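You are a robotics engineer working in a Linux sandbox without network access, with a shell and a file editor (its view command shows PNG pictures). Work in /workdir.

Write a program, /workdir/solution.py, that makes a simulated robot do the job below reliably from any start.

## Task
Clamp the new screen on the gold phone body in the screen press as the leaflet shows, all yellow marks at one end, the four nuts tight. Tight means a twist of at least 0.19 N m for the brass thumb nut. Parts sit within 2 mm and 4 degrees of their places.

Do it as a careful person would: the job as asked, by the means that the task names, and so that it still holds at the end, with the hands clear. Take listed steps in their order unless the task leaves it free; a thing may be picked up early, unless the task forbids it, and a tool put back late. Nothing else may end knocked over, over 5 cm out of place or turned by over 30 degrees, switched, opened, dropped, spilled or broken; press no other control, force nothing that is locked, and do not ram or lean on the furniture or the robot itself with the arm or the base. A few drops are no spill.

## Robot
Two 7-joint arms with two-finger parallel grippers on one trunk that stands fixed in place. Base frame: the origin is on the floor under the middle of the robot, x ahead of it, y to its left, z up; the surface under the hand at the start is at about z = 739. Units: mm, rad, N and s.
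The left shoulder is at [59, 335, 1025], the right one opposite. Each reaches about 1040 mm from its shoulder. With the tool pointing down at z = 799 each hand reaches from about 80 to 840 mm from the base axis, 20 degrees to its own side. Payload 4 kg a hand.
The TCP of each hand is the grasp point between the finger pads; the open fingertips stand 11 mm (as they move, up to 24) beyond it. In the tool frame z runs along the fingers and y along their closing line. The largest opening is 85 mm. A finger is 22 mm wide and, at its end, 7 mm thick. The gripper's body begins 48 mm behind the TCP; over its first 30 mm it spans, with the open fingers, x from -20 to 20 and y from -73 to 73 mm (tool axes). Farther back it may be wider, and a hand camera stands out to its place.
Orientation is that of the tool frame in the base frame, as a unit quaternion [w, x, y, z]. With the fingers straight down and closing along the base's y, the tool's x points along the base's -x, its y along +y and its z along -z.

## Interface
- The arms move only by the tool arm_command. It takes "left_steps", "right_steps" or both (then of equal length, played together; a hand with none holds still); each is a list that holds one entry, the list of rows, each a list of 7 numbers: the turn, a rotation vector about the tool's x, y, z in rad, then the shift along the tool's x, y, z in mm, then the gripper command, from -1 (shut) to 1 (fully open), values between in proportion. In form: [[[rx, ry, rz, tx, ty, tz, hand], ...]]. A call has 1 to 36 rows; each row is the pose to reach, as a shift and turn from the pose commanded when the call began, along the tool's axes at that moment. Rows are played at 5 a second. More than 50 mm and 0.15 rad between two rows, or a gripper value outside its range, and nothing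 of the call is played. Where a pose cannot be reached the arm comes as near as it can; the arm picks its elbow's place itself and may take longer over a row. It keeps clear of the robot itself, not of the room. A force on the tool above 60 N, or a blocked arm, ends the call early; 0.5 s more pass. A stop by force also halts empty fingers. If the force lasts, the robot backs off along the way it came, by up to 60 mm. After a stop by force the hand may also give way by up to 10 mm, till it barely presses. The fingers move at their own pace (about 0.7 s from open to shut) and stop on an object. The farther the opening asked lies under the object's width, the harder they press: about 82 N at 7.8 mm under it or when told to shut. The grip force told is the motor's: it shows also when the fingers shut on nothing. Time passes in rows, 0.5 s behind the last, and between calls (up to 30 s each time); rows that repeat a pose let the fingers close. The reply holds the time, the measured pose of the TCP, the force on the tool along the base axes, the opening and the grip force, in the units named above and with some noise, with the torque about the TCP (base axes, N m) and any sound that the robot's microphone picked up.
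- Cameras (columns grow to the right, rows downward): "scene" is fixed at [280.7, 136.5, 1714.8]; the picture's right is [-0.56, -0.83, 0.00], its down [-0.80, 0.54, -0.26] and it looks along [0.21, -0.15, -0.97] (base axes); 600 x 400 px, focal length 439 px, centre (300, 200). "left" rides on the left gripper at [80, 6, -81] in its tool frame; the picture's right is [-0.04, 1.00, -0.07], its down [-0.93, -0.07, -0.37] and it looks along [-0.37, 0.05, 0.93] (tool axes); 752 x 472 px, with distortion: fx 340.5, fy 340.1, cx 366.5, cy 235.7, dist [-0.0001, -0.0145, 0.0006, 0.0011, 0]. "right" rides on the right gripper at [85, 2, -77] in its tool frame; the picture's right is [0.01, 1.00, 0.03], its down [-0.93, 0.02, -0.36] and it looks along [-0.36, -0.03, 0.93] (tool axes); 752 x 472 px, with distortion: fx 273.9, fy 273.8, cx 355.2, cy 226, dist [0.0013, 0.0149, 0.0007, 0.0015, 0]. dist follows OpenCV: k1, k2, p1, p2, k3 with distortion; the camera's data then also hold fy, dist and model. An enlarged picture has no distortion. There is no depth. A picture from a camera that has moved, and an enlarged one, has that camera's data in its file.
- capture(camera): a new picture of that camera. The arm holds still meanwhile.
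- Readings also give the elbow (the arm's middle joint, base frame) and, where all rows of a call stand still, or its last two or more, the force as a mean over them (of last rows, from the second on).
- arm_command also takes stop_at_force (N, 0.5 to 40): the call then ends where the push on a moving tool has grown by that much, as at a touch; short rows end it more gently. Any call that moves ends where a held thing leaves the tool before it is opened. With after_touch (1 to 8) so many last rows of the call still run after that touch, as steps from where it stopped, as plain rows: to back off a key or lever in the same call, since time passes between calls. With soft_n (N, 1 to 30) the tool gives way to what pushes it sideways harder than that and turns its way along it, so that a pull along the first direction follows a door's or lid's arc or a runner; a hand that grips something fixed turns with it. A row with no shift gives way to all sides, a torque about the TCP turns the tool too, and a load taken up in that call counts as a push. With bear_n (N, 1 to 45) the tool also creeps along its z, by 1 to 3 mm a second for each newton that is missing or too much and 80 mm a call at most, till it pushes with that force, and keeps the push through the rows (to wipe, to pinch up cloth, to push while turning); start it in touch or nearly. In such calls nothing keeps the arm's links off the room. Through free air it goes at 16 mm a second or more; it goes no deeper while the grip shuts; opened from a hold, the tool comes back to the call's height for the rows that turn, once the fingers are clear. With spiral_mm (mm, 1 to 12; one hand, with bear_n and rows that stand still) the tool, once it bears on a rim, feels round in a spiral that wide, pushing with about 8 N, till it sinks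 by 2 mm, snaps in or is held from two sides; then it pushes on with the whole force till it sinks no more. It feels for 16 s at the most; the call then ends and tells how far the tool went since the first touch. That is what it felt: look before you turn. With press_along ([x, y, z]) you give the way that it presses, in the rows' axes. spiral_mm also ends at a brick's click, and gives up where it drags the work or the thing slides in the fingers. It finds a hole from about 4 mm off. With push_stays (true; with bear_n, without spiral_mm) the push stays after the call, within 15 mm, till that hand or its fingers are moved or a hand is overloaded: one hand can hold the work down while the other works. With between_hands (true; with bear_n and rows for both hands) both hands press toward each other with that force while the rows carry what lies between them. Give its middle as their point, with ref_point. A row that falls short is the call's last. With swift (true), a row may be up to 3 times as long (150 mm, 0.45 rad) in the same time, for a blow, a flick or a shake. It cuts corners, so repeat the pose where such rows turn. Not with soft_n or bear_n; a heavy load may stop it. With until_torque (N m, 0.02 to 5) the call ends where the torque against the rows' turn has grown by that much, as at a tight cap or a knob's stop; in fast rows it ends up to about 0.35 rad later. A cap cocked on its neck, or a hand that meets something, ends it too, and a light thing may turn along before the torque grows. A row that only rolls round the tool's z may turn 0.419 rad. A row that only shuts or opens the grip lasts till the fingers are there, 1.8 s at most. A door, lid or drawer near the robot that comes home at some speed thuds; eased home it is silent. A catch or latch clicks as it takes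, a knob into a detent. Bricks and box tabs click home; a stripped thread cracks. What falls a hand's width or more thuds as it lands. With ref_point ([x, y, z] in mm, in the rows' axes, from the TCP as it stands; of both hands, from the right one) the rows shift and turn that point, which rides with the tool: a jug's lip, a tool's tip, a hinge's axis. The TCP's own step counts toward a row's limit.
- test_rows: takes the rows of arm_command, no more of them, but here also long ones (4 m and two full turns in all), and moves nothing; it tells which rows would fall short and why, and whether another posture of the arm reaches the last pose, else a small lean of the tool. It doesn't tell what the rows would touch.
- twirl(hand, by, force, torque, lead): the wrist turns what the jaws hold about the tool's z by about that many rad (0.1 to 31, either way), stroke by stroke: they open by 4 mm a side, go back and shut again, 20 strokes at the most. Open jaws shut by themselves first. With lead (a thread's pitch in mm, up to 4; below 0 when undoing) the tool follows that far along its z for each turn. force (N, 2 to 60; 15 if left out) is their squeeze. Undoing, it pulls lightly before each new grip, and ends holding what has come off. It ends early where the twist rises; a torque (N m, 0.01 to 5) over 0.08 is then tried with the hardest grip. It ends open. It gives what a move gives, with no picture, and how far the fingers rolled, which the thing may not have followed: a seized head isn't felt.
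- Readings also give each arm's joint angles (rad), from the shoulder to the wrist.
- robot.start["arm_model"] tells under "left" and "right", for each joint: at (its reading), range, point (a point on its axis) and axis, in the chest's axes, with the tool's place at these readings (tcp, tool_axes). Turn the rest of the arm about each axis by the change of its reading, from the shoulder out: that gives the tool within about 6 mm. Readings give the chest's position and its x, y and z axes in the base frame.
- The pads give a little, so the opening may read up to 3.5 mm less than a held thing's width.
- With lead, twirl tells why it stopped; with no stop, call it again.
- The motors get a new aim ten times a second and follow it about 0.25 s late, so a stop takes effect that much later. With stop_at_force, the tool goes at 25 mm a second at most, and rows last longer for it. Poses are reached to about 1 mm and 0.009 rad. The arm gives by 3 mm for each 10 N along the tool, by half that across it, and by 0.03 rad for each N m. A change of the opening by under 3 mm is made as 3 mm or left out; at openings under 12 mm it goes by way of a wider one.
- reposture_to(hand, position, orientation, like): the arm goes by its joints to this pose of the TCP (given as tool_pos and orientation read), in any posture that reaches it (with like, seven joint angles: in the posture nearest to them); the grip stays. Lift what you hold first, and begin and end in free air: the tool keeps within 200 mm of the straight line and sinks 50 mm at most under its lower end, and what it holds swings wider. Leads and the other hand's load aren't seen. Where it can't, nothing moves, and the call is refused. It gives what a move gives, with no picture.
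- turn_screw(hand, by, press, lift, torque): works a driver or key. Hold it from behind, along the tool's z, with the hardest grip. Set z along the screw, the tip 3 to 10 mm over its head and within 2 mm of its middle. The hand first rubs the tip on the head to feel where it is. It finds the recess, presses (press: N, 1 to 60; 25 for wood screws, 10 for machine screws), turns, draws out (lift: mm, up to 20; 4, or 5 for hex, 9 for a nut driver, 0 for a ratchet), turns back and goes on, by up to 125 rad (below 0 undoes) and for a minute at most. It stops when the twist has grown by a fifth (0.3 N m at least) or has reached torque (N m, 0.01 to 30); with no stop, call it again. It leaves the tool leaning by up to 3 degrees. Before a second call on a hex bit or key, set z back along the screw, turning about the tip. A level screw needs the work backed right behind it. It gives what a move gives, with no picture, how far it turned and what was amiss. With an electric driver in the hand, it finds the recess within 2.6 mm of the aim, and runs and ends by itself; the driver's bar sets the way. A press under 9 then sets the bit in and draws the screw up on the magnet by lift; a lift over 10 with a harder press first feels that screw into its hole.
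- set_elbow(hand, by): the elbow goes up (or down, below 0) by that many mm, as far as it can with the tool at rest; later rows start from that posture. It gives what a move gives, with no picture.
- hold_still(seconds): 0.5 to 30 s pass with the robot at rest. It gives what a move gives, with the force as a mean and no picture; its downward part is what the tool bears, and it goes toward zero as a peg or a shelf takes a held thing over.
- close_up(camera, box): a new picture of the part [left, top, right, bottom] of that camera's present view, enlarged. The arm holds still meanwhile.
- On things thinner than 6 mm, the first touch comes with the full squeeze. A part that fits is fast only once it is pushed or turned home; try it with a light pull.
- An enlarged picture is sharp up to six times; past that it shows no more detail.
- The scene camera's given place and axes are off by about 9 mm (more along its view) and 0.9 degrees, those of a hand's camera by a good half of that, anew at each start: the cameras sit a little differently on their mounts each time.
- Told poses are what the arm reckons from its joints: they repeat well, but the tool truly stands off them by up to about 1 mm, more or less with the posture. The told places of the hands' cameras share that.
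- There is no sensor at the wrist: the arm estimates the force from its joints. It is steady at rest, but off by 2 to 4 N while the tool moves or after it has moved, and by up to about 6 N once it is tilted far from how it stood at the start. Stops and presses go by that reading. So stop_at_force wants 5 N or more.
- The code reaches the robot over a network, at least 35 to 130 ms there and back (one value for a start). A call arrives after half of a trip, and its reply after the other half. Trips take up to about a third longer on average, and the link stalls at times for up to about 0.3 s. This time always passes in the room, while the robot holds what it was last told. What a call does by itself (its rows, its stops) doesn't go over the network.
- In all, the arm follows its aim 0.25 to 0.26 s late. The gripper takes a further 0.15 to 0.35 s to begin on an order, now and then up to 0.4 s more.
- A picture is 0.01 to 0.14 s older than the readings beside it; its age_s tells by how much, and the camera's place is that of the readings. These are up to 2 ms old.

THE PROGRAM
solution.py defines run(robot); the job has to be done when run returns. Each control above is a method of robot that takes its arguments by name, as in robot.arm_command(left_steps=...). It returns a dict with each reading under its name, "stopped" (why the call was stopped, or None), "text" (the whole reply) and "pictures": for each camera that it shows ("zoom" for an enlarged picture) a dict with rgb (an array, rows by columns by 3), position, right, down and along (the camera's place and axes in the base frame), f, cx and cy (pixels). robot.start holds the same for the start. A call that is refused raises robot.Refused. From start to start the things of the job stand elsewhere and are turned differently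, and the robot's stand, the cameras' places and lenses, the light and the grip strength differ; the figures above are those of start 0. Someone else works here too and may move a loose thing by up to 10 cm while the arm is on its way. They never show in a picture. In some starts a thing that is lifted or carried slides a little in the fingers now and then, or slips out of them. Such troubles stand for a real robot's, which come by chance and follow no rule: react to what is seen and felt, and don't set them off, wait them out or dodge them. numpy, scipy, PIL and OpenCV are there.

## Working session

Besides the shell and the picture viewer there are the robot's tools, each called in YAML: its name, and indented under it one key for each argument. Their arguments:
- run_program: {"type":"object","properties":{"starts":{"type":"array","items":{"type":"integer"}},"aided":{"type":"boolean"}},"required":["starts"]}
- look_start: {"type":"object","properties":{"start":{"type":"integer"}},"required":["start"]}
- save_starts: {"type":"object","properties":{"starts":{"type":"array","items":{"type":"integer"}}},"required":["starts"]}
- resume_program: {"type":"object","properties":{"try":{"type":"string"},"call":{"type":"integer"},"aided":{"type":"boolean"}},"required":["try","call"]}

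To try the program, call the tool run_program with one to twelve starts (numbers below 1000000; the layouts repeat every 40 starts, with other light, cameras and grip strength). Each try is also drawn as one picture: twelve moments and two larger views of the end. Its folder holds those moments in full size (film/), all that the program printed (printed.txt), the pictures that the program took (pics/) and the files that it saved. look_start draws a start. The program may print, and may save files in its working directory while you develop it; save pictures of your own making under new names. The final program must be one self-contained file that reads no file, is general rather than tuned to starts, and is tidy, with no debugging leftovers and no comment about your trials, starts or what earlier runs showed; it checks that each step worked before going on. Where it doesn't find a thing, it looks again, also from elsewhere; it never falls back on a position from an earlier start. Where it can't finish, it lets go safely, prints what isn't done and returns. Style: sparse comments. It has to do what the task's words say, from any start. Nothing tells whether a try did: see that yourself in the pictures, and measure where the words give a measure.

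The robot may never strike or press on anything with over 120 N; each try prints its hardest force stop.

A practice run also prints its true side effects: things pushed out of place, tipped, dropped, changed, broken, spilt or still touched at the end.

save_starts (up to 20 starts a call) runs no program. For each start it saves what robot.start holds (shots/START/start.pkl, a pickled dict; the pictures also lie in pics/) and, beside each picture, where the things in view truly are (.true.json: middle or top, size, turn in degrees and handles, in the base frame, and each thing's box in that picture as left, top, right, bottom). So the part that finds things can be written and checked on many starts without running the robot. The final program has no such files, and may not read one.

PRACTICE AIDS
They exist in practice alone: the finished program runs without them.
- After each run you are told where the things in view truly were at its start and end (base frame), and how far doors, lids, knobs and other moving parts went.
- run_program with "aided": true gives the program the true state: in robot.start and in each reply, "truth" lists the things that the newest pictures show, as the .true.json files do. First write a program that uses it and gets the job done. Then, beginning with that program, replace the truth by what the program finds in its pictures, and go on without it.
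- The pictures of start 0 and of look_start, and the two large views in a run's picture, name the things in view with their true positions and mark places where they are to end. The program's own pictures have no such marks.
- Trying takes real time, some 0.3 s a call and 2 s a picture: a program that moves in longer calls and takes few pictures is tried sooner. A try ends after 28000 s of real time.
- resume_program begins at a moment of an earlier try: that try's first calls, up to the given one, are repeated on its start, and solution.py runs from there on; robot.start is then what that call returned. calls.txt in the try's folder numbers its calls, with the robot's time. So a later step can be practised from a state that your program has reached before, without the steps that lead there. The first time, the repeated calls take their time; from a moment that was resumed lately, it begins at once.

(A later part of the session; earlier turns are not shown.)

```bash
cd /workdir && cat dev/p4.py
```

```text
# ------------------------------------------------------------------- bench

# Where the parts go, in the leaflet's order: kind, x, y, z, yaw, and how far
# above that seat a part first meets the press.
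Seat = namedtuple("Seat", "kind x y z yaw entry")
SEATS = [Seat("mould", -PIN[0], 0, 19.9, -90, 11), Seat("mould", PIN[0], 0, 19.9, 90, 11),
         Seat("body", 0, 0, 12.8, 0, 19), Seat("screen", 0, 0, 15.6, 0, 12),
         Seat("foam", 0, 0, 20.6, 0, 22), Seat("plate", 0, 0, 28.7, 0, 5),
         *(Seat("bar", x * STUD[0], 0, 37.5, 90, 14) for x in (-1, 1)),
         *(Seat("nut", x * STUD[0], y * STUD[1], 51.5, 0, 3) for x, y in CORNERS[::-1])]
PERIOD = dict(mould=360, body=360, screen=360, foam=180, plate=180, bar=180, nut=30)
LEAFLET = np.resize(np.array([0, -1, 0.65, 162]) / np.hypot(1, 0.65), (18, 4))


def attitudes(kind):
    """The ways in which a part may lie after a fall, in groups that differ little."""
    step, pitches, rolls = 4, range(-32, 33, 8), range(-48, 49, 12)
    if kind == "bar":
        rolls = range(0, 180, 15)
    elif kind == "mould":
        step, pitches, rolls = 6, (-90, -36, -18, 0, 18, 36, 90), range(0, 360, 18)
    elif kind == "nut":
        step, pitches, rolls = 15, [0], range(0, 181, 15)
    for first, pitch, roll in itertools.product(range(0, 180 if PERIOD[kind] == 180 else 360, 90), pitches, rolls):
        leaning = frame(turn=(0, pitch, 0)) @ frame(turn=(roll, 0, 0))
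        yield [level(0, 0, 0, yaw) @ leaning for yaw in range(first, first + 90, step)]


class Part:
    def __init__(self, kind, shape, pose):
        """Of the poses that look alike, it takes the most upright, and for a nut one with a level x."""
        if PERIOD[kind] == 180 and pose[2, 2] < 0:
            pose = pose @ frame((0, 0, -shape.height), (180, 0, 0))
        if kind == "nut" and slant(pose) > 10:
            pose = pose @ level(0, 0, 0, np.degrees(np.arctan2(-pose[2, 0], pose[2, 1])))
        self.kind, self.shape, self.pose = kind, shape, pose
        self.seat = None

    def solids(self):
        return moved(self.shape.solids, self.pose)

    def outline(self):
        return apply(self.pose, self.shape.edges[:, :3])

    def surroundings(self, margin):
        points = self.shape.edges[:, :3]
        bounds = zip(points.min(0) - (margin, margin, 0), points.max(0) + (margin, margin, 0))
        return apply(self.pose, list(itertools.product(*bounds)))


def joined(parts):
    return np.concatenate([NOTHING, *(part.solids() for part in parts)])


class Bench:
    """What is known of the press and the parts, and how the hands get to see them."""

    def __init__(self, robot):
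        self.hands = [Hand(robot, side) for side in ("left", "right")]
        self.room = self.press = level(600, 0, 758, -90)
        self.parts = []
        self.resize(1)

    def resize(self, scale):
        self.scale = scale
        self.press_shape = press_shape(scale)
        self.shapes = {kind: shape(scale) for kind, shape in SHAPES.items()}
        self.board = -BASE_HEIGHT * scale
        self.table = self.board - BOARD_THICKNESS

    def solids(self, but=()):
        parts = joined(part for part in self.parts if part not in but)
        return np.r_[moved(self.press_shape.solids, self.press), parts]

    def obstacles(self, but=()):
        room = [LEAFLET, box((-365, 365), (-72, 130), (-99, self.board - 1)),
                box((-999, 999), (-999, 999), (-99, self.table - 1))]
        return np.r_[self.solids(but), moved(np.array(room), self.room)]

    def lifted(self, pose, extra=0):
        """The tool's pose, raised till the fingertips pass over everything."""
        tips = pose[2, 3] - np.abs(pose[2, :3]) @ (PAD, 40, 22)
        return raised(pose, max(0, self.press[2, 3] + 64 * self.scale + extra - tips))

    def nearest_hand(self, point):
        return min(self.hands, key=lambda hand: norm(point - hand.shoulder))

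    def park(self, hand):
        if not hand.parked:
            spot = (360, self.room[1, 3] + hand.sign * 370, self.room[2, 3] + 230)
            poses = [frame(spot) @ pointing_down(yaw) for yaw in range(0, 360, 15)]
            roll = np.clip(hand.roll, 60, 300)
            self.go(hand, min(poses, key=lambda pose: abs(hand.posture(pose)[2] - roll)))
            hand.parked = True

    def go(self, hand, goal):
        above = self.lifted(hand.aim)
        if above[2, 3] > hand.aim[2, 3] + 4:
            hand.move(above)
        hand.move(goal)

    def travel(self, hand, goal):
        for other in self.hands:
            if other is not hand:
                self.park(other)
        hand.parked = False
        self.go(hand, goal)

    def viewpoint(self, hand, point, distance, roll, tilt):
        """A pose that shows the point, leaning toward the shoulder as far as the reach needs."""
        bearing = np.degrees(np.arctan2(*(point - hand.shoulder)[1::-1]))
        obstacles = self.obstacles()
        for back, lean in itertools.product((0, 30, 60), range(0, 50, 4)):
            sight = hand.mount[:3, 3] + (distance + back) * unit((-1, 0, 2.8))
            pose = (level(*point, bearing) @ frame(turn=(0, -lean, 0))
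                    @ pointing_down(hand.sign * roll, tilt) @ frame(-sight))
            if hand.reaches(pose) and clearance(obstacles, apply(pose, hand_points(WIDEST))) > 25:
                return pose
        return None

    def visit(self, hand, point, distance, roll, tilt):
        pose = self.viewpoint(hand, point, distance, roll, tilt)
        if pose is None:
            return False
        if not hand.part:
            hand.grip = WIDEST
        try:
            self.travel(hand, pose)
        except Retry as trouble:
            print(trouble)
            return False
        return True

    def spot_press(self, view):
        fits = [Fit(None, 0)]
        for height in (-22, 0, 22):
            top = TopView(view, level(610, 0, self.press[2, 3] + height, -90), (260, 200))
            for place in top.find_level(self.press_shape, range(0, 360, 4), 1):
                if place.support > 0.25:
                    fits.append(fit_pose([view], self.press_shape, place.pose, (10, 10, 20, 1, 1, 5), WIDE))
                    log(1, "spot", place.support, fits[-1].support, fits[-1].pose[:3, 3], heading(fits[-1].pose))  # DEV
        return strongest(fits)

    def overviews(self, hands):
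        for x, hand in itertools.product((620, 520, 700), hands):
            if self.visit(hand, np.array([x, 60 * hand.sign, self.press[2, 3]]), 380, 40, 0):
                yield hand.look()

    def find_press(self):
        for view in itertools.chain([hand.first_view for hand in self.hands], self.overviews(self.hands)):
            pose, support = self.spot_press(view)
            if support > 0.65:
                eye = view.pose[:3, 3]
                self.resize((eye[2] - self.press[2, 3]) / (eye[2] - pose[2, 3]))
                self.room = self.press = level(*eye + self.scale * (pose[:3, 3] - eye), heading(pose))
                return
        raise GiveUp("the press was not found")

    def calibrate(self, hand):
        """Measures the press, its size and the true seat of the hand's camera; tells if all views agree."""
        sightings, guess = [], self.press
        doubt = np.array([5, 5, 9, 0.6, 0.6, 0.6, 20, 20, 8, 0.1, 0.1, 5, 0.1])

        def misses(x):
            fix, press = frame(x[:3], x[3:6]), guess @ frame(x[6:9], x[9:12])
            result = [x / doubt]
            for told, points, planes, weight in sightings:
                local = planes @ inv(told @ fix) @ press
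                result.append(weight * ((local[:, :3] * points).sum(1) + local[:, 3] / (1 + x[12])))
            return np.concatenate(result)

        x, hand.camera_fix = np.r_[np.zeros(12), self.scale - 1], np.eye(4)
        for stand in ((300, 40, -15), (175, 45, 12), (175, 110, -12), (175, 175, -38), (185, 240, -5),
                      (250, 300, -30), (200, 270, -20), (220, 200, -25), (200, 80, 0), (180, 45, -30)):
            if len(sightings) == 6 or not self.visit(hand, apply(self.press, (0, 0, 10)), *stand):
                continue
            view = hand.look(apply(self.press, [(100 * i, 70 * j, z) for i, j in CORNERS for z in (0, 30)]))
            pose, support = fit_pose([view], self.press_shape, self.press, (8, 8, 15, 2, 2, 3), WIDE)
            log(1, "calib", hand.side, stand, support, pose[:3, 3] - self.press[:3, 3])  # DEV
            if support < 0.7:
                view = hand.look()
                pose, support = self.spot_press(view)
            if support < 0.6:
                continue
            rows = match_edges(view, self.press_shape, pose, 1, NOTHING)
            sightings.append((view.told, rows[:, :3] / self.scale, rows[:, 3:7] @ view.pose, 4 * rows[:, 7] ** 0.5))
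            x = least_squares(misses, x, loss="soft_l1", x_scale=doubt, ftol=1e-5).x
            log(1, "  agree", np.mean(np.abs(misses(x)) > 5), np.abs(x / doubt)[[0, 1, 2, 3, 4, 5, 8, 12]].max())  # DEV
            if np.mean(np.abs(misses(x)) > 5) > 0.06 or np.abs(x / doubt)[[*range(6), 8]].max() > 4.5:
                self.follow_press(pose)
                return False
            hand.camera_fix = frame(x[:3], x[3:6])
            hand.press = self.press = guess @ frame(x[6:9], x[9:12])
            self.resize(1 + x[12])
        log(1, "calibrated", hand.side, x[:6], self.press[:3, 3], turn_of(self.press), "scale %.4f" % self.scale, "res", np.median(np.abs(misses(x))) * 0.25)  # DEV
        offset = (self.press - self.room)[:3, 3]
        self.room = self.press if norm(offset[:2]) < 30 else raised(self.room, offset[2])
        return len(sightings) >= 4

    def assembly(self):
        seated = [(part.shape, inv(self.press) @ part.pose) for part in self.parts if part.seat]
        return Assembly([(self.press_shape, np.eye(4)), *seated])

    def follow_press(self, pose):
        """The press stands loose, so it is taken to be where it was last seen, with all that sits in it."""
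        shift = level(*pose[:2, 3], 0, heading(pose)) @ inv(level(*self.press[:2, 3], 0, heading(self.press)))
        self.press = shift @ self.press
        for part in self.parts:
            if part.seat:
                part.pose = shift @ part.pose
        for hand in self.hands:
            hand.press = raised(self.press, (hand.press - self.press)[2, 3])

    def find_press_again(self, hand):
        for view in self.overviews([hand]):
            nearby = fit_pose([view], self.assembly(), hand.press, (15, 15, 0.3, 0.05, 0.05, 6), (14, *WIDE))
            pose, support = strongest([nearby, self.spot_press(view)])
            if support > 0.6:
                return self.follow_press(pose)

    def landmarks(self):
        return apply(self.press, [(50 * i, 58 * j, z) for i, j in CORNERS for z in (10, 46)])

    def press_in(self, view):
        """The press as this view shows it, which cancels the errors of the arm's posture."""
        known, whole = view.hand.press, self.assembly()
        parts, loose = joined(self.parts), joined(part for part in self.parts if not part.seat)
        pose, most = known, 0
        for yaw, x, y in itertools.product((0, -3, 3), (0, -6, 6), (0, -6, 6)):
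            rough = fit_pose([view], whole, known @ level(x, y, 0, yaw), (5, 5, 0.3, 0.05, 0.05, 4), NEAR, loose)
            exact = fit_pose([view], self.press_shape, rough.pose, (1, 1, 0.3, 0.05, 0.05, 0.3), FINE, parts)
            support = (rough.support + (exact.support or rough.support)) / 2
            if support > most + 0.03:
                pose, most = (exact if exact.support > 0.6 else rough).pose, support
            if most > 0.78:
                break
        log(2, "  press", "%.2f %s %.2f" % (most, (inv(known) @ pose)[:3, 3], heading(inv(known) @ pose)))  # DEV
        if most < 0.5:
            self.find_press_again(view.hand)
            raise Retry("the press has moved")
        self.follow_press(pose)
        return pose

    def missing(self):
        return Counter(seat.kind for seat in SEATS) - Counter(part.kind for part in self.parts)

    def vacant(self, part):
        return clearance(self.solids(), apply(part.pose, part.shape.core)) > 0.7

    def twins(self, kind):
        return joined(part for part in self.parts if part.kind == kind)

    def candidates(self, views, kind, x, y, lift):
        """Pairs of merit and part, for parts that lie level about that far over their usual height."""
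        shape = self.shapes[kind]
        rails = 0 if kind in ("mould", "nut") else RAIL_HEIGHT
        plane = self.room @ level(x, y, self.board + rails + shape.height + lift)
        yaws, count = ([0], 5) if kind == "nut" else (range(0, PERIOD[kind], 4), 3)
        for view in views:
            for pose, score in TopView(view, plane, (215, 130), self.twins(kind)).find_level(shape, yaws, count):
                support = 0.5
                if score > 0.6:
                    pose, support = fit_pose(views, shape, pose, (5, 5, 6 if lift else 0.7, 0.3, 0.3, 5))
                log(2, "  cand", kind, self.where(pose), "%.2f %.2f" % (score, support))  # DEV
                yield score * max(support, 0.5), Part(kind, shape, pose)

    def search(self, x, y, lifts):
        """Looks for the missing parts round a point of the room frame, and returns all candidates."""
        hand = self.nearest_hand(apply(self.room, (3 * x, y, 0)))
        roll = 45 if hand.roll < 180 else 310
        views = [hand.look() for side in (-45, 45)
                 if self.visit(hand, apply(self.room, (x - side * hand.sign, y, 0)), 310, roll, -10)]
        found = [each for kind, lift in itertools.product(self.missing(), lifts)
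                 for each in self.candidates(views, kind, x, y, lift)]
        for merit, part in sorted(found, key=lambda each: -each[0]):
            if merit > 0.6 and self.missing()[part.kind] and self.vacant(part):
                self.parts.append(part)
                log(1, "found", part.kind, self.where(part.pose), "%.2f" % merit, truth(part))  # DEV
        return found

    def tumbled_guesses(self, views, kind, spot):
        """Rough poses of a part that lies anyhow round a spot on the board."""
        lifts = (10, 26, 42) if norm((spot - self.press)[:2, 3]) < 170 else (10,)
        for view, lift in itertools.product(views[::2], lifts):
            top = TopView(view, raised(spot, lift), (110, 110), self.twins(kind))
            places = [strongest(top.find_tumbled(self.shapes[kind], attitude) for attitude in group)
                      for group in attitudes(kind)]
            yield [pose for pose, score in sorted(places, key=lambda fit: -fit.support)[:40] if score > 0.3]

    def inspect(self, suspect):
        """Looks from three sides for a part near the suspected pose, however it lies."""
        kind, shape, others = suspect.kind, suspect.shape, self.solids()
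        spot = self.room @ level(*apply(inv(self.room), suspect.pose[:3, 3])[:2], self.board)
        region = apply(spot, np.c_[ring(8, 125), np.zeros(8)])
        hand = self.nearest_hand(spot[:3, 3])
        rolls = (45, 45, 125) if hand.roll < 180 else (310, 310, 230)
        views = [hand.look(region) for roll, tilt in zip(rolls, (-20, 15, 10))
                 if self.visit(hand, spot[:3, 3], 240, roll, tilt)]
        if len(views) < 2:
            return
        most, best = 0.6 if kind == "foam" else 0.7, None
        for guesses in itertools.chain([[suspect.pose]], self.tumbled_guesses(views, kind, spot)):
            for guess in guesses:
                pose, support = fit_pose(views, shape, guess, (6, 6, 6, 10, 10, 10), WIDE[1:], others)
                share = np.mean([colour_share(view, shape, pose, others) for view in views])
                merit, part = support * min(1, share / 0.7), Part(kind, shape, pose)
                log(3, "  try", kind, self.where(guess), self.where(pose), "%.2f %.2f" % (support, share), self.vacant(part))  # DEV
                if merit > most and self.vacant(part):
                    most, best = merit, part
            if most > 0.9:
                break
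        log(1, "inspect", kind, self.where(suspect.pose), len(views), "%.2f" % most, *([self.where(best.pose), truth(best)] if best else []))  # DEV
        if best:
            self.parts.append(best)

    def survey(self, *hints):
        """Searches the bench, first round the hints, and takes a closer look at doubtful finds."""
        spots = [apply(inv(self.room), point)[:2] for point in hints]
        found, inspected = [], []
        for x, y in [*spots, (0, 20), (-240, 0), (240, 0), (-150, -150), (150, -150)]:
            if self.missing():
                found += self.search(x, y, (-2, 12, 26))
        for _, part in sorted(found, key=lambda each: -each[0]):
            fresh = all(each.kind != part.kind or norm((each.pose - part.pose)[:2, 3]) > 70 for each in inspected)
            if fresh and self.missing()[part.kind] and len(inspected) < 6:
                inspected.append(part)
                self.inspect(part)

    def find_again(self, part):
        self.parts.remove(part)
        self.inspect(part)
        self.survey(part.pose[:3, 3])

    def on_press(self, part):
        return all(np.abs(apply(inv(self.press), part.pose[:3, 3])[:2]) < (100, 70))

    def loose(self, kind):
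        return [part for part in self.parts if part.kind == kind and not part.seat]

    def free_places(self, part, attitude):
        """Places on the table in front of the board, given like seats in the press frame."""
        points, others = part.shape.edges[::4, :3], self.solids([part])
        height = self.table - apply(attitude, points)[:, 2].min()
        places = [inv(self.press) @ self.room @ level(x, -145, height, yaw) @ attitude
                  for x in (-160, -80, 0, 80, 160) for yaw in range(0, 360, 45)]
        return [place for place in places if clearance(others, apply(self.press @ place, points)) > 30]

    def where(self, pose):  # DEV
        p = inv(self.press) @ pose  # DEV
        return "(%.1f %.1f %.1f y%.1f s%.1f)" % (*p[:3, 3], heading(p), slant(p))  # DEV
```

```bash
cd /workdir && cat dev/p1.py dev/p2.py
```

```text
"""Clamps the new screen on the phone body in the screen press.

Lengths are in mm and angles in degrees; poses are 4 x 4 matrices. The press
frame lies on the middle of its base plate, with the yellow mark at -x; the
room frame stays where that was at first. A part's frame lies on its top face,
with x along its length.
"""
import functools
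import itertools
from collections import Counter, namedtuple

import cv2
import numpy as np
from scipy.ndimage import gaussian_filter1d
from scipy.optimize import least_squares
from scipy.spatial.transform import Rotation


class Retry(Exception):
    """A step went wrong in a way that another attempt may mend."""


class GiveUp(Exception):
    """The job cannot be finished."""


# ---------------------------------------------------------------- geometry

def frame(shift=(0, 0, 0), turn=(0, 0, 0)):
    pose = np.eye(4)
    pose[:3, :3] = cv2.Rodrigues(np.radians(np.array(turn, float)))[0]
    pose[:3, 3] = shift
    return pose


def level(x, y, z, yaw=0):
    return frame((x, y, z), (0, 0, yaw))


def raised(pose, by):
    return frame((0, 0, by)) @ pose


def inv(pose):
    return np.linalg.inv(pose)


def apply(pose, points):
    return np.asarray(points, float) @ pose[:3, :3].T + pose[:3, 3]


def turn_of(pose):
    return Rotation.from_matrix(pose[:3, :3]).as_rotvec(degrees=True)


def heading(pose):
    return np.degrees(np.arctan2(pose[1, 0] - pose[0, 1], pose[0, 0] + pose[1, 1]))


def slant(pose):
    return np.degrees(np.arccos(np.clip(pose[2, 2], -1, 1)))


def norm(vectors):
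    return np.linalg.norm(vectors, axis=-1)


def unit(vectors):
    vectors = np.asarray(vectors, float)
    return vectors / np.maximum(norm(vectors), 1e-9)[..., None]


def prism(corners, bottom, top):
    """A convex solid as 18 half spaces, from an anticlockwise outline."""
    corners = np.array(corners, float)
    along = unit(np.roll(corners, -1, 0) - corners)
    out = np.c_[along[:, 1], -along[:, 0]]
    sides = np.c_[out, np.zeros(len(out)), -(out * corners).sum(1)]
    return np.resize(np.r_[sides, [[0, 0, 1, -top], [0, 0, -1, bottom]]], (18, 4))


def box(xs, ys, zs):
    (x0, x1), (y0, y1) = sorted(xs), sorted(ys)
    return prism([(x0, y0), (x1, y0), (x1, y1), (x0, y1)], *sorted(zs))


def ring(count, radius=1.0):
    angles = (np.arange(count) + 0.5) * 2 * np.pi / count
    return radius * np.c_[np.cos(angles), np.sin(angles)]


def cylinder(x, y, radius, bottom, top):
    return prism(ring(16, radius) + (x, y), bottom, top)


def slab(a, b, radius, height):
    corners = ring(16, radius)
    return prism(corners + np.sign(corners) * (a - radius, b - radius), -height, 0)


def moved(solids, pose):
    return solids @ inv(pose)


NOTHING = np.zeros((0, 18, 4))


def beyond_faces(solids, points):
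    return solids[..., :3] @ np.transpose(points) + solids[..., 3:]


def clearance(solids, points):
    return beyond_faces(solids, points).max(1).min()


def blocked(solids, points, eye, grow=0.0):
    """Which of the sight lines from the points to the eye cross a solid."""
    near = beyond_faces(solids, points) - grow
    change = beyond_faces(solids, [eye]) - grow - near
    change[np.abs(change) < 1e-9] = 1e-9
    crossing = -near / change
    enter = np.where(change < 0, crossing, 0).max(1, initial=0)
    leave = np.where(change > 0, crossing, 1).min(1, initial=1)
    return (enter < leave).any(0)


# ------------------------------------------------------------------ shapes

# The way that the logarithm of a colour changes across an edge, going inward.
ANY, DARK = np.zeros(3), unit((-1, -1, -1))
RED, GREEN, BLUE = unit((2, -1, -1)), unit((-1, 2, -1)), unit((-1, 0, 1))
YELLOW, ORANGE = unit((1, 1, -2)), unit((1, 0, -1))

PIN = np.array([69.5, 24, 10.8])
STUD = np.array([32, 48, 43.6])
SHOULDER = 29.5
BASE_HEIGHT = 13
BOARD_THICKNESS = 5.7
RAIL_HEIGHT = 7.3
CORNERS = list(itertools.product((-1, 1), repeat=2))


def line(start, end, count, cue=ANY):
    """Edge samples: rows of point, direction and colour cue to the left."""
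    start, end = np.array(start, float), np.array(end, float)
    share = 0.06 + 0.88 * (np.arange(count)[:, None] + 0.5) / count
    return np.c_[start + (end - start) * share, np.tile(np.r_[unit(end - start), cue], (count, 1))]


def rectangle(x0, x1, y0, y1, z, cue=ANY, cut=0, pitch=6):
    nx, ny = (max(2, round((size - 2 * cut) / pitch)) for size in (x1 - x0, y1 - y0))
    return np.r_[line((x0 + cut, y0, z), (x1 - cut, y0, z), nx, cue),
                 line((x1, y0 + cut, z), (x1, y1 - cut, z), ny + 2, cue),
                 line((x1 - cut, y1, z), (x0 + cut, y1, z), nx, cue),
                 line((x0, y1 - cut, z), (x0, y0 + cut, z), ny + 2, cue)]


def circle(x, y, z, radius, count, cue=ANY):
    out = ring(count)
    return np.c_[out * radius + (x, y), np.full(count, z), -out[:, 1], out[:, 0],
                 np.zeros(count), np.tile(cue, (count, 1))]


def bore(x, radius, bottom, count):
    return np.r_[circle(x, 0, 0, radius, count, DARK), circle(x, 0, bottom, radius, count, -DARK)]


def rounded(a, b, radius, z):
    arcs = circle(0, 0, z, radius, 12)
    arcs[:, :2] += np.sign(arcs[:, :2]) * (a - radius, b - radius)
    return np.r_[rectangle(-a, a, -b, b, z, cut=radius), arcs]


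def grid(xs, ys):
    return np.array(list(itertools.product(xs, ys)), float)


class Shape:
    """A thing's edges, upright rods, solids and coloured patches; a limp one has some give."""

    def __init__(self, scale, height, edges, solids, rods=(), tint=ANY, patches=(), give=0):
        def sunk(points, depth):
            return scale * np.c_[points, np.full(len(points), -depth)]

        self.height, self.tint, self.give = height * scale, tint, give
        self.edges = np.concatenate(edges) * np.r_[[scale] * 3, [1] * 6]
        self.solids = np.array(solids) * (1, 1, 1, scale)
        self.rods = np.array(rods) * scale
        self.patches = [(colour, sunk(points, tint.any() * height / 3)) for colour, points in patches]
        self.core = np.concatenate([sunk(points, height / 2) for _, points in patches])

    def seen_from(self, eye):
        edges = [self.edges]
        for x, y, radius, bottom, top in self.rods:
            toward = eye[:2] - (x, y)
            cos = min(1, radius / norm(toward))
            toward = unit(toward)
            for side in (-1, 1):
                across = side * np.sqrt(1 - cos ** 2) * np.array([-toward[1], toward[0]])
                rim = (x, y) + radius * (cos * toward + across)
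                edges.append(line((*rim, bottom), (*rim, top), 2 + int((top - bottom) / 6)))
        edges = np.concatenate(edges)
        edges = edges[~blocked(self.solids, edges[:, :3], eye, -0.25)]
        if self.tint.any():
            sight = edges[:, :3] - eye
            left = unit(np.cross(edges[:, 3:6], sight))
            filled = [blocked(self.solids, eye + 2 * (sight + side * left), eye) for side in (0.7, -0.7)]
            edges[:, 6:] += np.outer(filled[0] * 1.0 - filled[1], self.tint)
        return edges


class Assembly:
    """Shapes that move as one, each with its pose."""
    give = 0

    def __init__(self, members):
        self.members = members

    def seen_from(self, eye):
        solids, edges = [moved(shape.solids, pose) for shape, pose in self.members], []
        for index, (shape, pose) in enumerate(self.members):
            own = shape.seen_from(apply(inv(pose), eye))
            own = np.c_[apply(pose, own[:, :3]), own[:, 3:6] @ pose[:3, :3].T, own[:, 6:]]
            others = np.concatenate([NOTHING, *solids[:index], *solids[index + 1:]])
            edges.append(own[~blocked(others, own[:, :3], eye, -0.4)])
        return np.concatenate(edges)


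def press_shape(scale):
    edges = [rectangle(-58, 58, -25, 25, 5.35, RED), rectangle(-58, 58, -25, 25, 0, RED),
             rectangle(-90.05, -80, -24, 24, 0, YELLOW, pitch=4)]
    solids = [box((-58, 58), (-25, 25), (-1, 5.3)), box((-92, 92), (-62, 62), (-BASE_HEIGHT, 0))]
    rods = []
    for corner in CORNERS:
        x, y = STUD[:2] * corner
        edges += [circle(x, y, STUD[2], 1.95, 8), circle(x, y, SHOULDER, 5.05, 10)]
        rods += [(x, y, 5.95, 1, SHOULDER - 1), (x, y, 3, SHOULDER + 3, STUD[2] - 1.5)]
        solids += [cylinder(x, y, 5.95, 0, SHOULDER), cylinder(x, y, 3, 0, STUD[2])]
        x, y = PIN[:2] * corner
        rods.append((x, y, 2.5, 0, 6))
        solids.append(cylinder(x, y, 2.5, 0, PIN[2]))
    return Shape(scale, BASE_HEIGHT, edges, solids, rods,
                 patches=[("red", grid((-48, -24, 0, 24, 48), (-17, 0, 17))),
                          ("yellow", grid([-85], (-16, 0, 16))),
                          ("grey", grid((-70, 70), (-35, 0, 35)))])


def mould_shape(scale):
    end, inner, back, face, tip, foot, wall, top = 37.9, 29.6, -6.9, 7, 24.1, -19.9, 2.1, 4.1
    edges = [line((-end, back, z), (end, back, z), 12) for z in (0, foot)]
    edges += [line((-inner, face, z), (inner, face, z), 10) for z in (wall, foot)]
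    solids = [box((-end, end), (back, face), (foot, 0)), box((-end, end), (3.6, face), (foot, 3))]
    for side in (-1, 1):
        a, b = side * end, side * inner
        edges.append(bore(side * PIN[1], 2.98, foot, 14))
        edges += [line((a, back, z), (a, 3, z), 3) for z in (0, foot)]
        for z in (wall, foot):
            edges += [line((x, face, z), (x, tip, z), 4) for x in (a, b)]
            edges.append(line((a, tip, z), (b, tip, z), 3))
        edges += [line((side * x, face + 1.4, top), (side * x, 22.7, top), 3) for x in (31, 36.45)]
        edges.append(line((side * 31, 22.7, top), (side * 36.45, 22.7, top), 2))
        edges += [line((x, y, foot), (x, y, -1), 4) for x, y in ((a, back), (a, tip), (b, tip))]
        solids += [box((a, b), (3.6, tip), (foot, wall)),
                   box((side * 31, side * 36.45), (4.5, 22.7), (0, top))]
    green = np.r_[grid((-33, -14, 0, 14, 33), (-3, 3)), grid((-34, 34), (11, 16, 21))]
    return Shape(scale, -foot, edges, solids, tint=GREEN, patches=[("green", green)])


def body_shape(scale):
    edges = [rounded(61.9, 29, 9.1, 0), rounded(61.9, 29, 9.1, -6.05),
             rectangle(-57.9, -45.7, -20, 20, -0.1, YELLOW),
             rectangle(-30, 48, -25, 5, -0.8, DARK), rectangle(-44, 48, 8, 25, -1.1, DARK),
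             rectangle(49.8, 57, -22, 22, -0.8, DARK)]
    solids = [slab(61.9, 29, 9.1, 6) @ frame((0, 0, 1.4))]
    return Shape(scale, 7.4, edges, solids,
                 patches=[("yellow", grid([-52], (-14, -7, 0, 7, 14))),
                          ("grey", grid((-20, -10, 30, 40), (-18, -2))),
                          ("light", grid([-37], (-19, -14, -9, 0)))])


def screen_shape(scale):
    edges = [rounded(61.9, 29, 9.1, 0), rounded(61.9, 29, 9.1, -2.7),
             rectangle(-48, 48.2, -25.55, 25.55, 0, DARK), rectangle(-60, -49.9, -18, 18, 0, YELLOW)]
    return Shape(scale, 2.8, edges, [slab(61.9, 29, 9.1, 2.8)],
                 patches=[("yellow", grid([-55], (-12, -6, 0, 6, 12))),
                          ("dark", grid((-40, -34, 0, 38), (-16, 0, 16))),
                          ("light", grid([55], (-18, -10, 10, 18)))])


def foam_shape(scale):
    edges = [rounded(61.3, 28.4, 8.3, z) for z in (0, -5)]
    return Shape(scale, 5, edges, [slab(61.3, 28.4, 8.3, 5)], tint=ORANGE, give=1.7,
                 patches=[("orange", grid((-54, -27, 0, 27, 54), (-22, 0, 22)))])


def plate_shape(scale):
    edges = [rounded(61.2, 28.25, 8.2, z) for z in (-0.2, -7.7)]
    return Shape(scale, 8, edges, [slab(61.2, 28.25, 8.2, 7.7) @ frame((0, 0, 0.2))],
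                 patches=[("black", grid((-53, -37, -18, 0, 18, 37, 53), (-19, 0, 19))),
                          ("plain", grid((-52, -44, -36, -18, 0, 18, 36, 44, 52), (-16, -6, 6, 16)))])


def bar_shape(scale):
    edges = [rectangle(-58.9, 58.9, -9.85, 9.85, z) for z in (-0.1, -7.9)]
    edges += [bore(side * STUD[1], 3.75, -8, 14) for side in (-1, 1)]
    edges += [line((58.9 * i, 9.85 * j, -8), (58.9 * i, 9.85 * j, 0), 2) for i, j in CORNERS]
    return Shape(scale, 8, edges, [box((-58.9, 58.9), (-9.85, 9.85), (-7.9, -0.1))], tint=BLUE,
                 patches=[("blue", grid((-55, -38, -19, 0, 19, 38, 55), (-6, 0, 6)))])


def nut_shape(scale):
    edges = [circle(0, 0, z, 12.8, 50) for z in (0, -10)]
    edges += [circle(0, 0, -14, 6.65, 24), bore(0, 3.32, -14, 24)]
    rods = [(0, 0, 12.87, -10, 0), (0, 0, 6.65, -14, -10)]
    return Shape(scale, 14, edges, [cylinder(*rod) for rod in rods], rods, YELLOW,
                 patches=[("yellow", ring(10, 8.5))])


SHAPES = dict(mould=mould_shape, body=body_shape, screen=screen_shape, foam=foam_shape,
              plate=plate_shape, bar=bar_shape, nut=nut_shape)


# ------------------------------------------------------------------ vision

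def camera_pose(picture):
    pose = frame(picture["position"])
    u, _, vt = np.linalg.svd(np.c_[picture["right"], picture["down"], picture["along"]])
    pose[:3, :3] = u @ vt
    return pose


class View:
    """An undistorted picture from a hand's camera."""

    def __init__(self, picture, hand):
        rgb = np.ascontiguousarray(picture["rgb"], np.uint8)
        self.focal = picture["f"]
        self.centre = np.array([picture["cx"], picture["cy"]]) - 0.5
        if "dist" in picture:
            ideal = np.array([[self.focal, 0, self.centre[0]], [0, self.focal, self.centre[1]], [0, 0, 1]])
            lens = ideal.copy()
            lens[1, 1] = picture["fy"]
            rgb = cv2.undistort(rgb, lens, np.array(picture["dist"], float), None, ideal)
        self.rgb = cv2.GaussianBlur(rgb.astype(np.float32), (0, 0), 0.7)
        self.grain = max(0.4, np.median(norm(self.rgb[::4, 2::4] - self.rgb[::4, :-2:4])) / 2)
        self.told = camera_pose(picture)
        self.hand = hand
        self.fingers = hand.solids()

    @property
    def pose(self):
        return self.told @ self.hand.camera_fix

    def pixels(self, points):
        """Pixels of points given in the camera's frame."""
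        return points[..., :2] / np.maximum(points[..., 2:], 1) * self.focal + self.centre

    def shows(self, pixels, margin=4):
        size = np.array(self.rgb.shape[1::-1])
        return np.minimum(pixels, size - 1 - pixels).min(-1) > margin

    def colours(self, pixels):
        return cv2.remap(self.rgb, pixels.astype(np.float32), None, cv2.INTER_LINEAR,
                         borderMode=cv2.BORDER_REPLICATE)


def match_edges(view, shape, pose, reach, others):
    """Rows of a model point, the plane of sight of the edge found near it, weight and pixel size."""
    camera = view.pose
    to_camera = inv(camera) @ pose
    edges = shape.seen_from(inv(to_camera)[:3, 3])
    hidden = blocked(np.r_[view.fingers, others], apply(pose, edges[:, :3]), camera[:3, 3], -0.4)
    edges = edges[~hidden & view.shows(view.pixels(apply(to_camera, edges[:, :3])), 8)]
    if len(edges) < 8:
        return np.zeros((0, 9))
    points, cues = apply(to_camera, edges[:, :3]), edges[:, 6:]
    across = unit(np.cross(edges[:, 3:6] @ to_camera[:3, :3].T, points)[:, :2])
    along = np.c_[-across[:, 1], across[:, 0]]
    pixels, pixel_size = view.pixels(points), points[:, 2] / view.focal
    span = np.maximum((reach + shape.give) / pixel_size, 2)
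    count = int(np.clip(span.max() / 0.7, 6, 40))
    steps = np.arange(-count - 2, count + 3) / count
    track = pixels[:, None] + across[:, None] * np.outer(span, steps)[..., None]
    spread = np.maximum(1, span / 8)[:, None, None] * along[:, None]
    profile = np.mean([view.colours(track + k * spread) for k in range(-2, 3)], axis=0)
    coarse = reach > 1.6
    if coarse:
        profile = gaussian_filter1d(profile, count / 14, axis=1)
    slope = (profile[:, 2:] - profile[:, :-2]) * (count / span / 2)[:, None, None]
    contrast = norm(slope)
    relative = slope / (profile[:, 1:-1] + 10)
    agreement = (relative * cues[:, None]).sum(-1)
    cued = cues.any(1)[:, None]
    if coarse:
        strength = np.where(cued, np.maximum(agreement, 0), norm(relative))
    else:
        strength = contrast
    before, middle, after = strength[:, :-2], strength[:, 1:-1], strength[:, 2:]
    peaks = (middle > before) & (middle >= after) & (agreement >= -0.3 * norm(relative))[:, 1:-1]
    merit = peaks * np.where(cued & coarse, middle, np.sqrt(middle)) * np.exp(-steps[2:-2] ** 2)
    best = np.arange(len(edges)), merit.argmax(1)
    curve = np.minimum(before[best] - 2 * middle[best] + after[best], -1e-9)
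    offset = steps[2:-2][best[1]] + np.clip((before[best] - after[best]) / curve, -1, 1) / (2 * count)
    seen = contrast[:, 1:-1][best]
    weight = (merit[best] > 0) * seen ** 2 / (seen ** 2 + (1.5 * view.grain) ** 2)
    if coarse and cued.any():
        weight *= np.where(cued[:, 0], 1, 0.1)
    found = (pixels + across * (offset * span)[:, None] - view.centre) / view.focal
    normals = unit(np.c_[across, -(across * found).sum(1)]) @ camera[:3, :3].T
    return np.c_[edges[:, :3], normals, -normals @ camera[:3, 3], weight, pixel_size]


Fit = namedtuple("Fit", "pose support")
WIDE, NEAR, FINE = (9, 6, 4, 2.5, 1.5, 1), (4, 2.5, 1.5, 1, 0.8), (1.5, 1, 0.8)


def strongest(fits):
    return max(fits, key=lambda fit: fit.support)


def fit_pose(views, shape, guess, slack, reaches=NEAR, others=NOTHING):
    """Moves a shape onto its edges; slack is the doubt about the guess along and about its axes."""
    pose, support = guess, 0
    prior = np.diag(1 / np.array(slack, float) ** 2)
    for reach in reaches:
        rows = np.concatenate([match_edges(view, shape, pose, reach, others) for view in views])
        if len(rows) < 20:
            return Fit(guess, 0)
        points, planes, weight, pixel_size = rows[:, :3], rows[:, 3:7], rows[:, 7], rows[:, 8]
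        noise = np.maximum((reach + shape.give) / 4, pixel_size / 2)
        for _ in range(4):
            local = planes @ pose
            miss = (local[:, :3] * points).sum(1) + local[:, 3]
            slopes = np.c_[local[:, :3], np.radians(np.cross(points, local[:, :3]))]
            weighted = slopes.T * (weight / (noise ** 2 + miss ** 2) / 2)
            drift = inv(guess) @ pose
            step = np.linalg.solve(weighted @ slopes + prior,
                                   -weighted @ miss - prior @ np.r_[drift[:3, 3], turn_of(drift)])
            pose = pose @ frame(step[:3], step[3:])
        support = np.mean((np.abs(miss) < 1.75 * noise) & (weight > 0.5))
    return Fit(pose, support)


def best_fit(view, shape, guesses, slack, others, reaches=NEAR):
    """The fit from the first guess, unless a wider search gives a clearly better one."""
    first = fit_pose([view], shape, guesses[0], slack, reaches, others)
    if first.support > 0.92:
        return first
    rival = strongest(fit_pose([view], shape, guess, slack, NEAR, others) for guess in guesses)
    return rival if rival.support > first.support + 0.08 else first


def ramp(values, zero, one):
    return np.clip((values - zero) / (one - zero), 0, 1)


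def tones(rgb):
    """Red over green, green over blue, and brightness, all as logarithms."""
    return np.log(rgb + 6) @ np.array([[1, 0, 1 / 3], [-1, 1, 1 / 3], [0, -1, 1 / 3]])


def white_point(rgb):
    warm, sunny, light = tones(rgb[::6, ::6].reshape(-1, 3)).T
    return np.array([np.median(warm), np.median(sunny), np.percentile(light, 70)])


def colour_maps(rgb, white):
    warm, sunny, light = np.moveaxis(tones(rgb) - white, 2, 0)
    grey = ramp(np.hypot(warm, sunny), 0.35, 0.15)
    local = light - cv2.blur(light, (25, 25))
    yellow = ramp(sunny, 0.25, 0.5) * ramp(warm, 0.52, 0.38) * ramp(warm, -0.2, 0)
    return dict(grey=grey, black=grey * ramp(light, 0, -0.4),
                light=ramp(local, -0.1, 0.15), dark=ramp(local, 0.3, 0.05),
                yellow=cv2.dilate(yellow, np.ones((3, 3))), red=ramp(warm, 0.2, 0.4),
                orange=ramp(warm, 0.28, 0.42) * ramp(sunny, 0.3, 0.55),
                green=ramp(warm, -0.15, -0.35) * ramp(sunny, 0.1, 0.25),
                blue=ramp(warm, -0.1, -0.3) * ramp(sunny, -0.05, -0.2))


def colour_share(view, shape, pose, others):
    """How much of a shape's main patch of colour is seen where the pose puts it."""
    colour, points = shape.patches[0]
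    points = apply(pose, points)
    pixels = view.pixels(apply(inv(view.pose), points))
    seen = view.shows(pixels) & ~blocked(np.r_[view.fingers, others], points, view.pose[:3, 3])
    rgb = view.colours(pixels[None])
    return colour_maps(rgb, view.hand.white)[colour][0, seen].sum() / max(seen.sum(), 1)


class TopView:
    """A picture laid flat on a level plane, as maps of colours and of edge directions."""
    CELL, DIRECTIONS, BORDER = 1.5, 12, 80

    def __init__(self, view, plane, half_size, ignored=NOTHING):
        eye = view.pose[:3, 3]
        self.plane, self.eye = plane, apply(inv(plane), eye)
        self.xs, self.ys = (np.arange(-half, half, self.CELL) for half in half_size)
        x, y = np.meshgrid(self.xs, self.ys)
        points = apply(plane, np.dstack([x, y, 0 * x]))
        pixels = view.pixels(apply(inv(view.pose), points))
        sparse = points[2::5, 2::5]
        hidden = blocked(np.r_[view.fingers, ignored], 2 * sparse.reshape(-1, 3) - eye, eye, 2)
        hidden = cv2.resize(hidden.reshape(sparse.shape[:2]).astype(np.float32), x.shape[::-1]) > 0
        seen = view.shows(pixels) & ~hidden
        rgb = view.colours(pixels)
        maps = {**colour_maps(rgb, view.hand.white), **self.edge_maps(np.log(rgb + 6))}
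        self.maps = {key: np.pad(np.where(seen, values, 0.3).astype(np.float32), self.BORDER)
                     for key, values in maps.items()}

    def edge_maps(self, logs):
        dx, dy = (cv2.Sobel(logs, cv2.CV_32F, *order) / 8 for order in ((1, 0), (0, 1)))
        cos, sin = (dx * dx - dy * dy).sum(2), (2 * dx * dy).sum(2)
        power = np.hypot(cos, sin) + 1e-12
        strength = power / (power + max(0.03 ** 2, 9 * np.median(power)))
        maps = dict(plain=ramp(cv2.dilate(np.sqrt(power), np.ones((5, 5))), 0.2, 0.08))
        for index in range(self.DIRECTIONS):
            angle = 2 * np.pi * index / self.DIRECTIONS
            aligned = strength * ramp(-(cos * np.cos(angle) + sin * np.sin(angle)) / power, 0.7, 0.95)
            maps[index] = cv2.GaussianBlur(cv2.dilate(aligned, np.ones((3, 3))), (0, 0), 0.8)
        return maps

    def mean_at(self, keys, offsets):
        total = np.zeros((len(self.ys), len(self.xs)), np.float32)
        cells = np.clip(np.round(offsets / self.CELL).astype(int) + self.BORDER, 0, 2 * self.BORDER)
        for key, (x, y) in zip(keys, cells.tolist()):
            total += self.maps[key][y:y + len(self.ys), x:x + len(self.xs)]
        return total / len(offsets)

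    def scores(self, shape, edges, pose):
        """How well the shape matches at each shift from a pose in the plane's frame."""
        def flat(points):
            sight = apply(pose, points) - self.eye
            return self.eye[:2] - sight[:, :2] * self.eye[2] / sight[:, 2:]

        spots = flat(edges[:, :3])
        dx, dy = (flat(edges[:, :3] + edges[:, 3:6]) - spots).T
        keys = np.round(np.arctan2(dy, dx) / np.pi * self.DIRECTIONS).astype(int) % self.DIRECTIONS
        scores = self.mean_at(keys.tolist(), spots)
        for colour, points in shape.patches:
            scores *= self.mean_at(itertools.repeat(colour), flat(points))
        return scores

    def find_level(self, shape, yaws, count):
        """The best places for a shape whose top lies in the plane, as Fits."""
        edges = shape.edges[np.abs(shape.edges[:, 2]) < 2.4][::2]
        best, best_yaw = np.zeros((2, len(self.ys), len(self.xs)), np.float32)
        for yaw in yaws:
            scores = self.scores(shape, edges, level(0, 0, 0, yaw))
            best_yaw[scores > best] = yaw
            best = np.maximum(best, scores)
        for _ in range(count):
            _, score, _, (x, y) = cv2.minMaxLoc(best)
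            if score > 0.15:
                yield Fit(self.plane @ level(self.xs[x], self.ys[y], 0, best_yaw[y, x]), score)
            cv2.circle(best, (x, y), 12, 0, -1)

    def find_tumbled(self, shape, attitude):
        """The best place for a shape in that attitude with its middle in the plane, as a Fit."""
        pose, edges = attitude @ frame((0, 0, shape.height / 2)), shape.edges[::2]
        edges = edges[~blocked(shape.solids, edges[:, :3], apply(inv(pose), self.eye), -0.25)]
        _, score, _, (x, y) = cv2.minMaxLoc(self.scores(shape, edges, pose))
        return Fit(self.plane @ level(self.xs[x], self.ys[y], 0) @ pose, score)
```

```bash
cd /workdir && ls; ls tries 2>/dev/null | tail -20; cat dev/nuts.py; cat dev/lg.sh; cat dev/calls.sh; cat dev/quick.py
```

```text
build.py
dev
mont.py
pics
runs
shots
solution.py
start0
summ.py
summ2.py
import sys;sys.path.insert(0,'/workdir/dev')
from rp import *
d,R,F=load(sys.argv[1])
for a in sys.argv[2:]:
  a,b=map(int,a.split('-'));print()
  for i in range(a,b+1):
    n,k,r=R[i]
    if n!='arm_command': continue
    s='left' if 'left_steps' in k else 'right';rows=np.array(k[s+'_steps'][0]);p=r[s+'_tool_pos']
    T=r.get('truth') or []
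    t=[(t['yaw'],t['centre'][2]) for t in T if 'nut' in t['name'] and abs(t['centre'][0]-p[0])+abs(t['centre'][1]-p[1])<20]
    if r[s+'_opening']<28: print(i,len(rows),'r%.0f'%np.degrees(np.linalg.norm(rows[-1,:3])),'g%.0f'%((rows[-1,6]+1)*42.5),r[s+'_opening'],r[s+'_grasp_force'],'z',p[2],'F',*r[s+'_ft_force'],'T',*r[s+'_ft_torque'],t,'STOP' if r['stopped'] else '')
#!/bin/bash
# lg.sh run pattern
grep -hE "$2" /workdir/runs/$1*/log.txt | sed -E 's/^[0-9-]+\| *//; s/ +/ /g; s/\[ /[/g; s/ \]/]/g' | cut -c1-${3:-190}
#!/bin/bash
# calls.sh run from to [width]
sed -E 's/^[0-9-]+\| *//; s/ +/ /g; s/\[ /[/g; s/ \]/]/g' /workdir/runs/$1/log.txt | awk -v a=$2 -v b=$3 '$1>=a && $1<=b && !/ cand | try /' | cut -c1-${4:-170}
_S["quick"]=True
```

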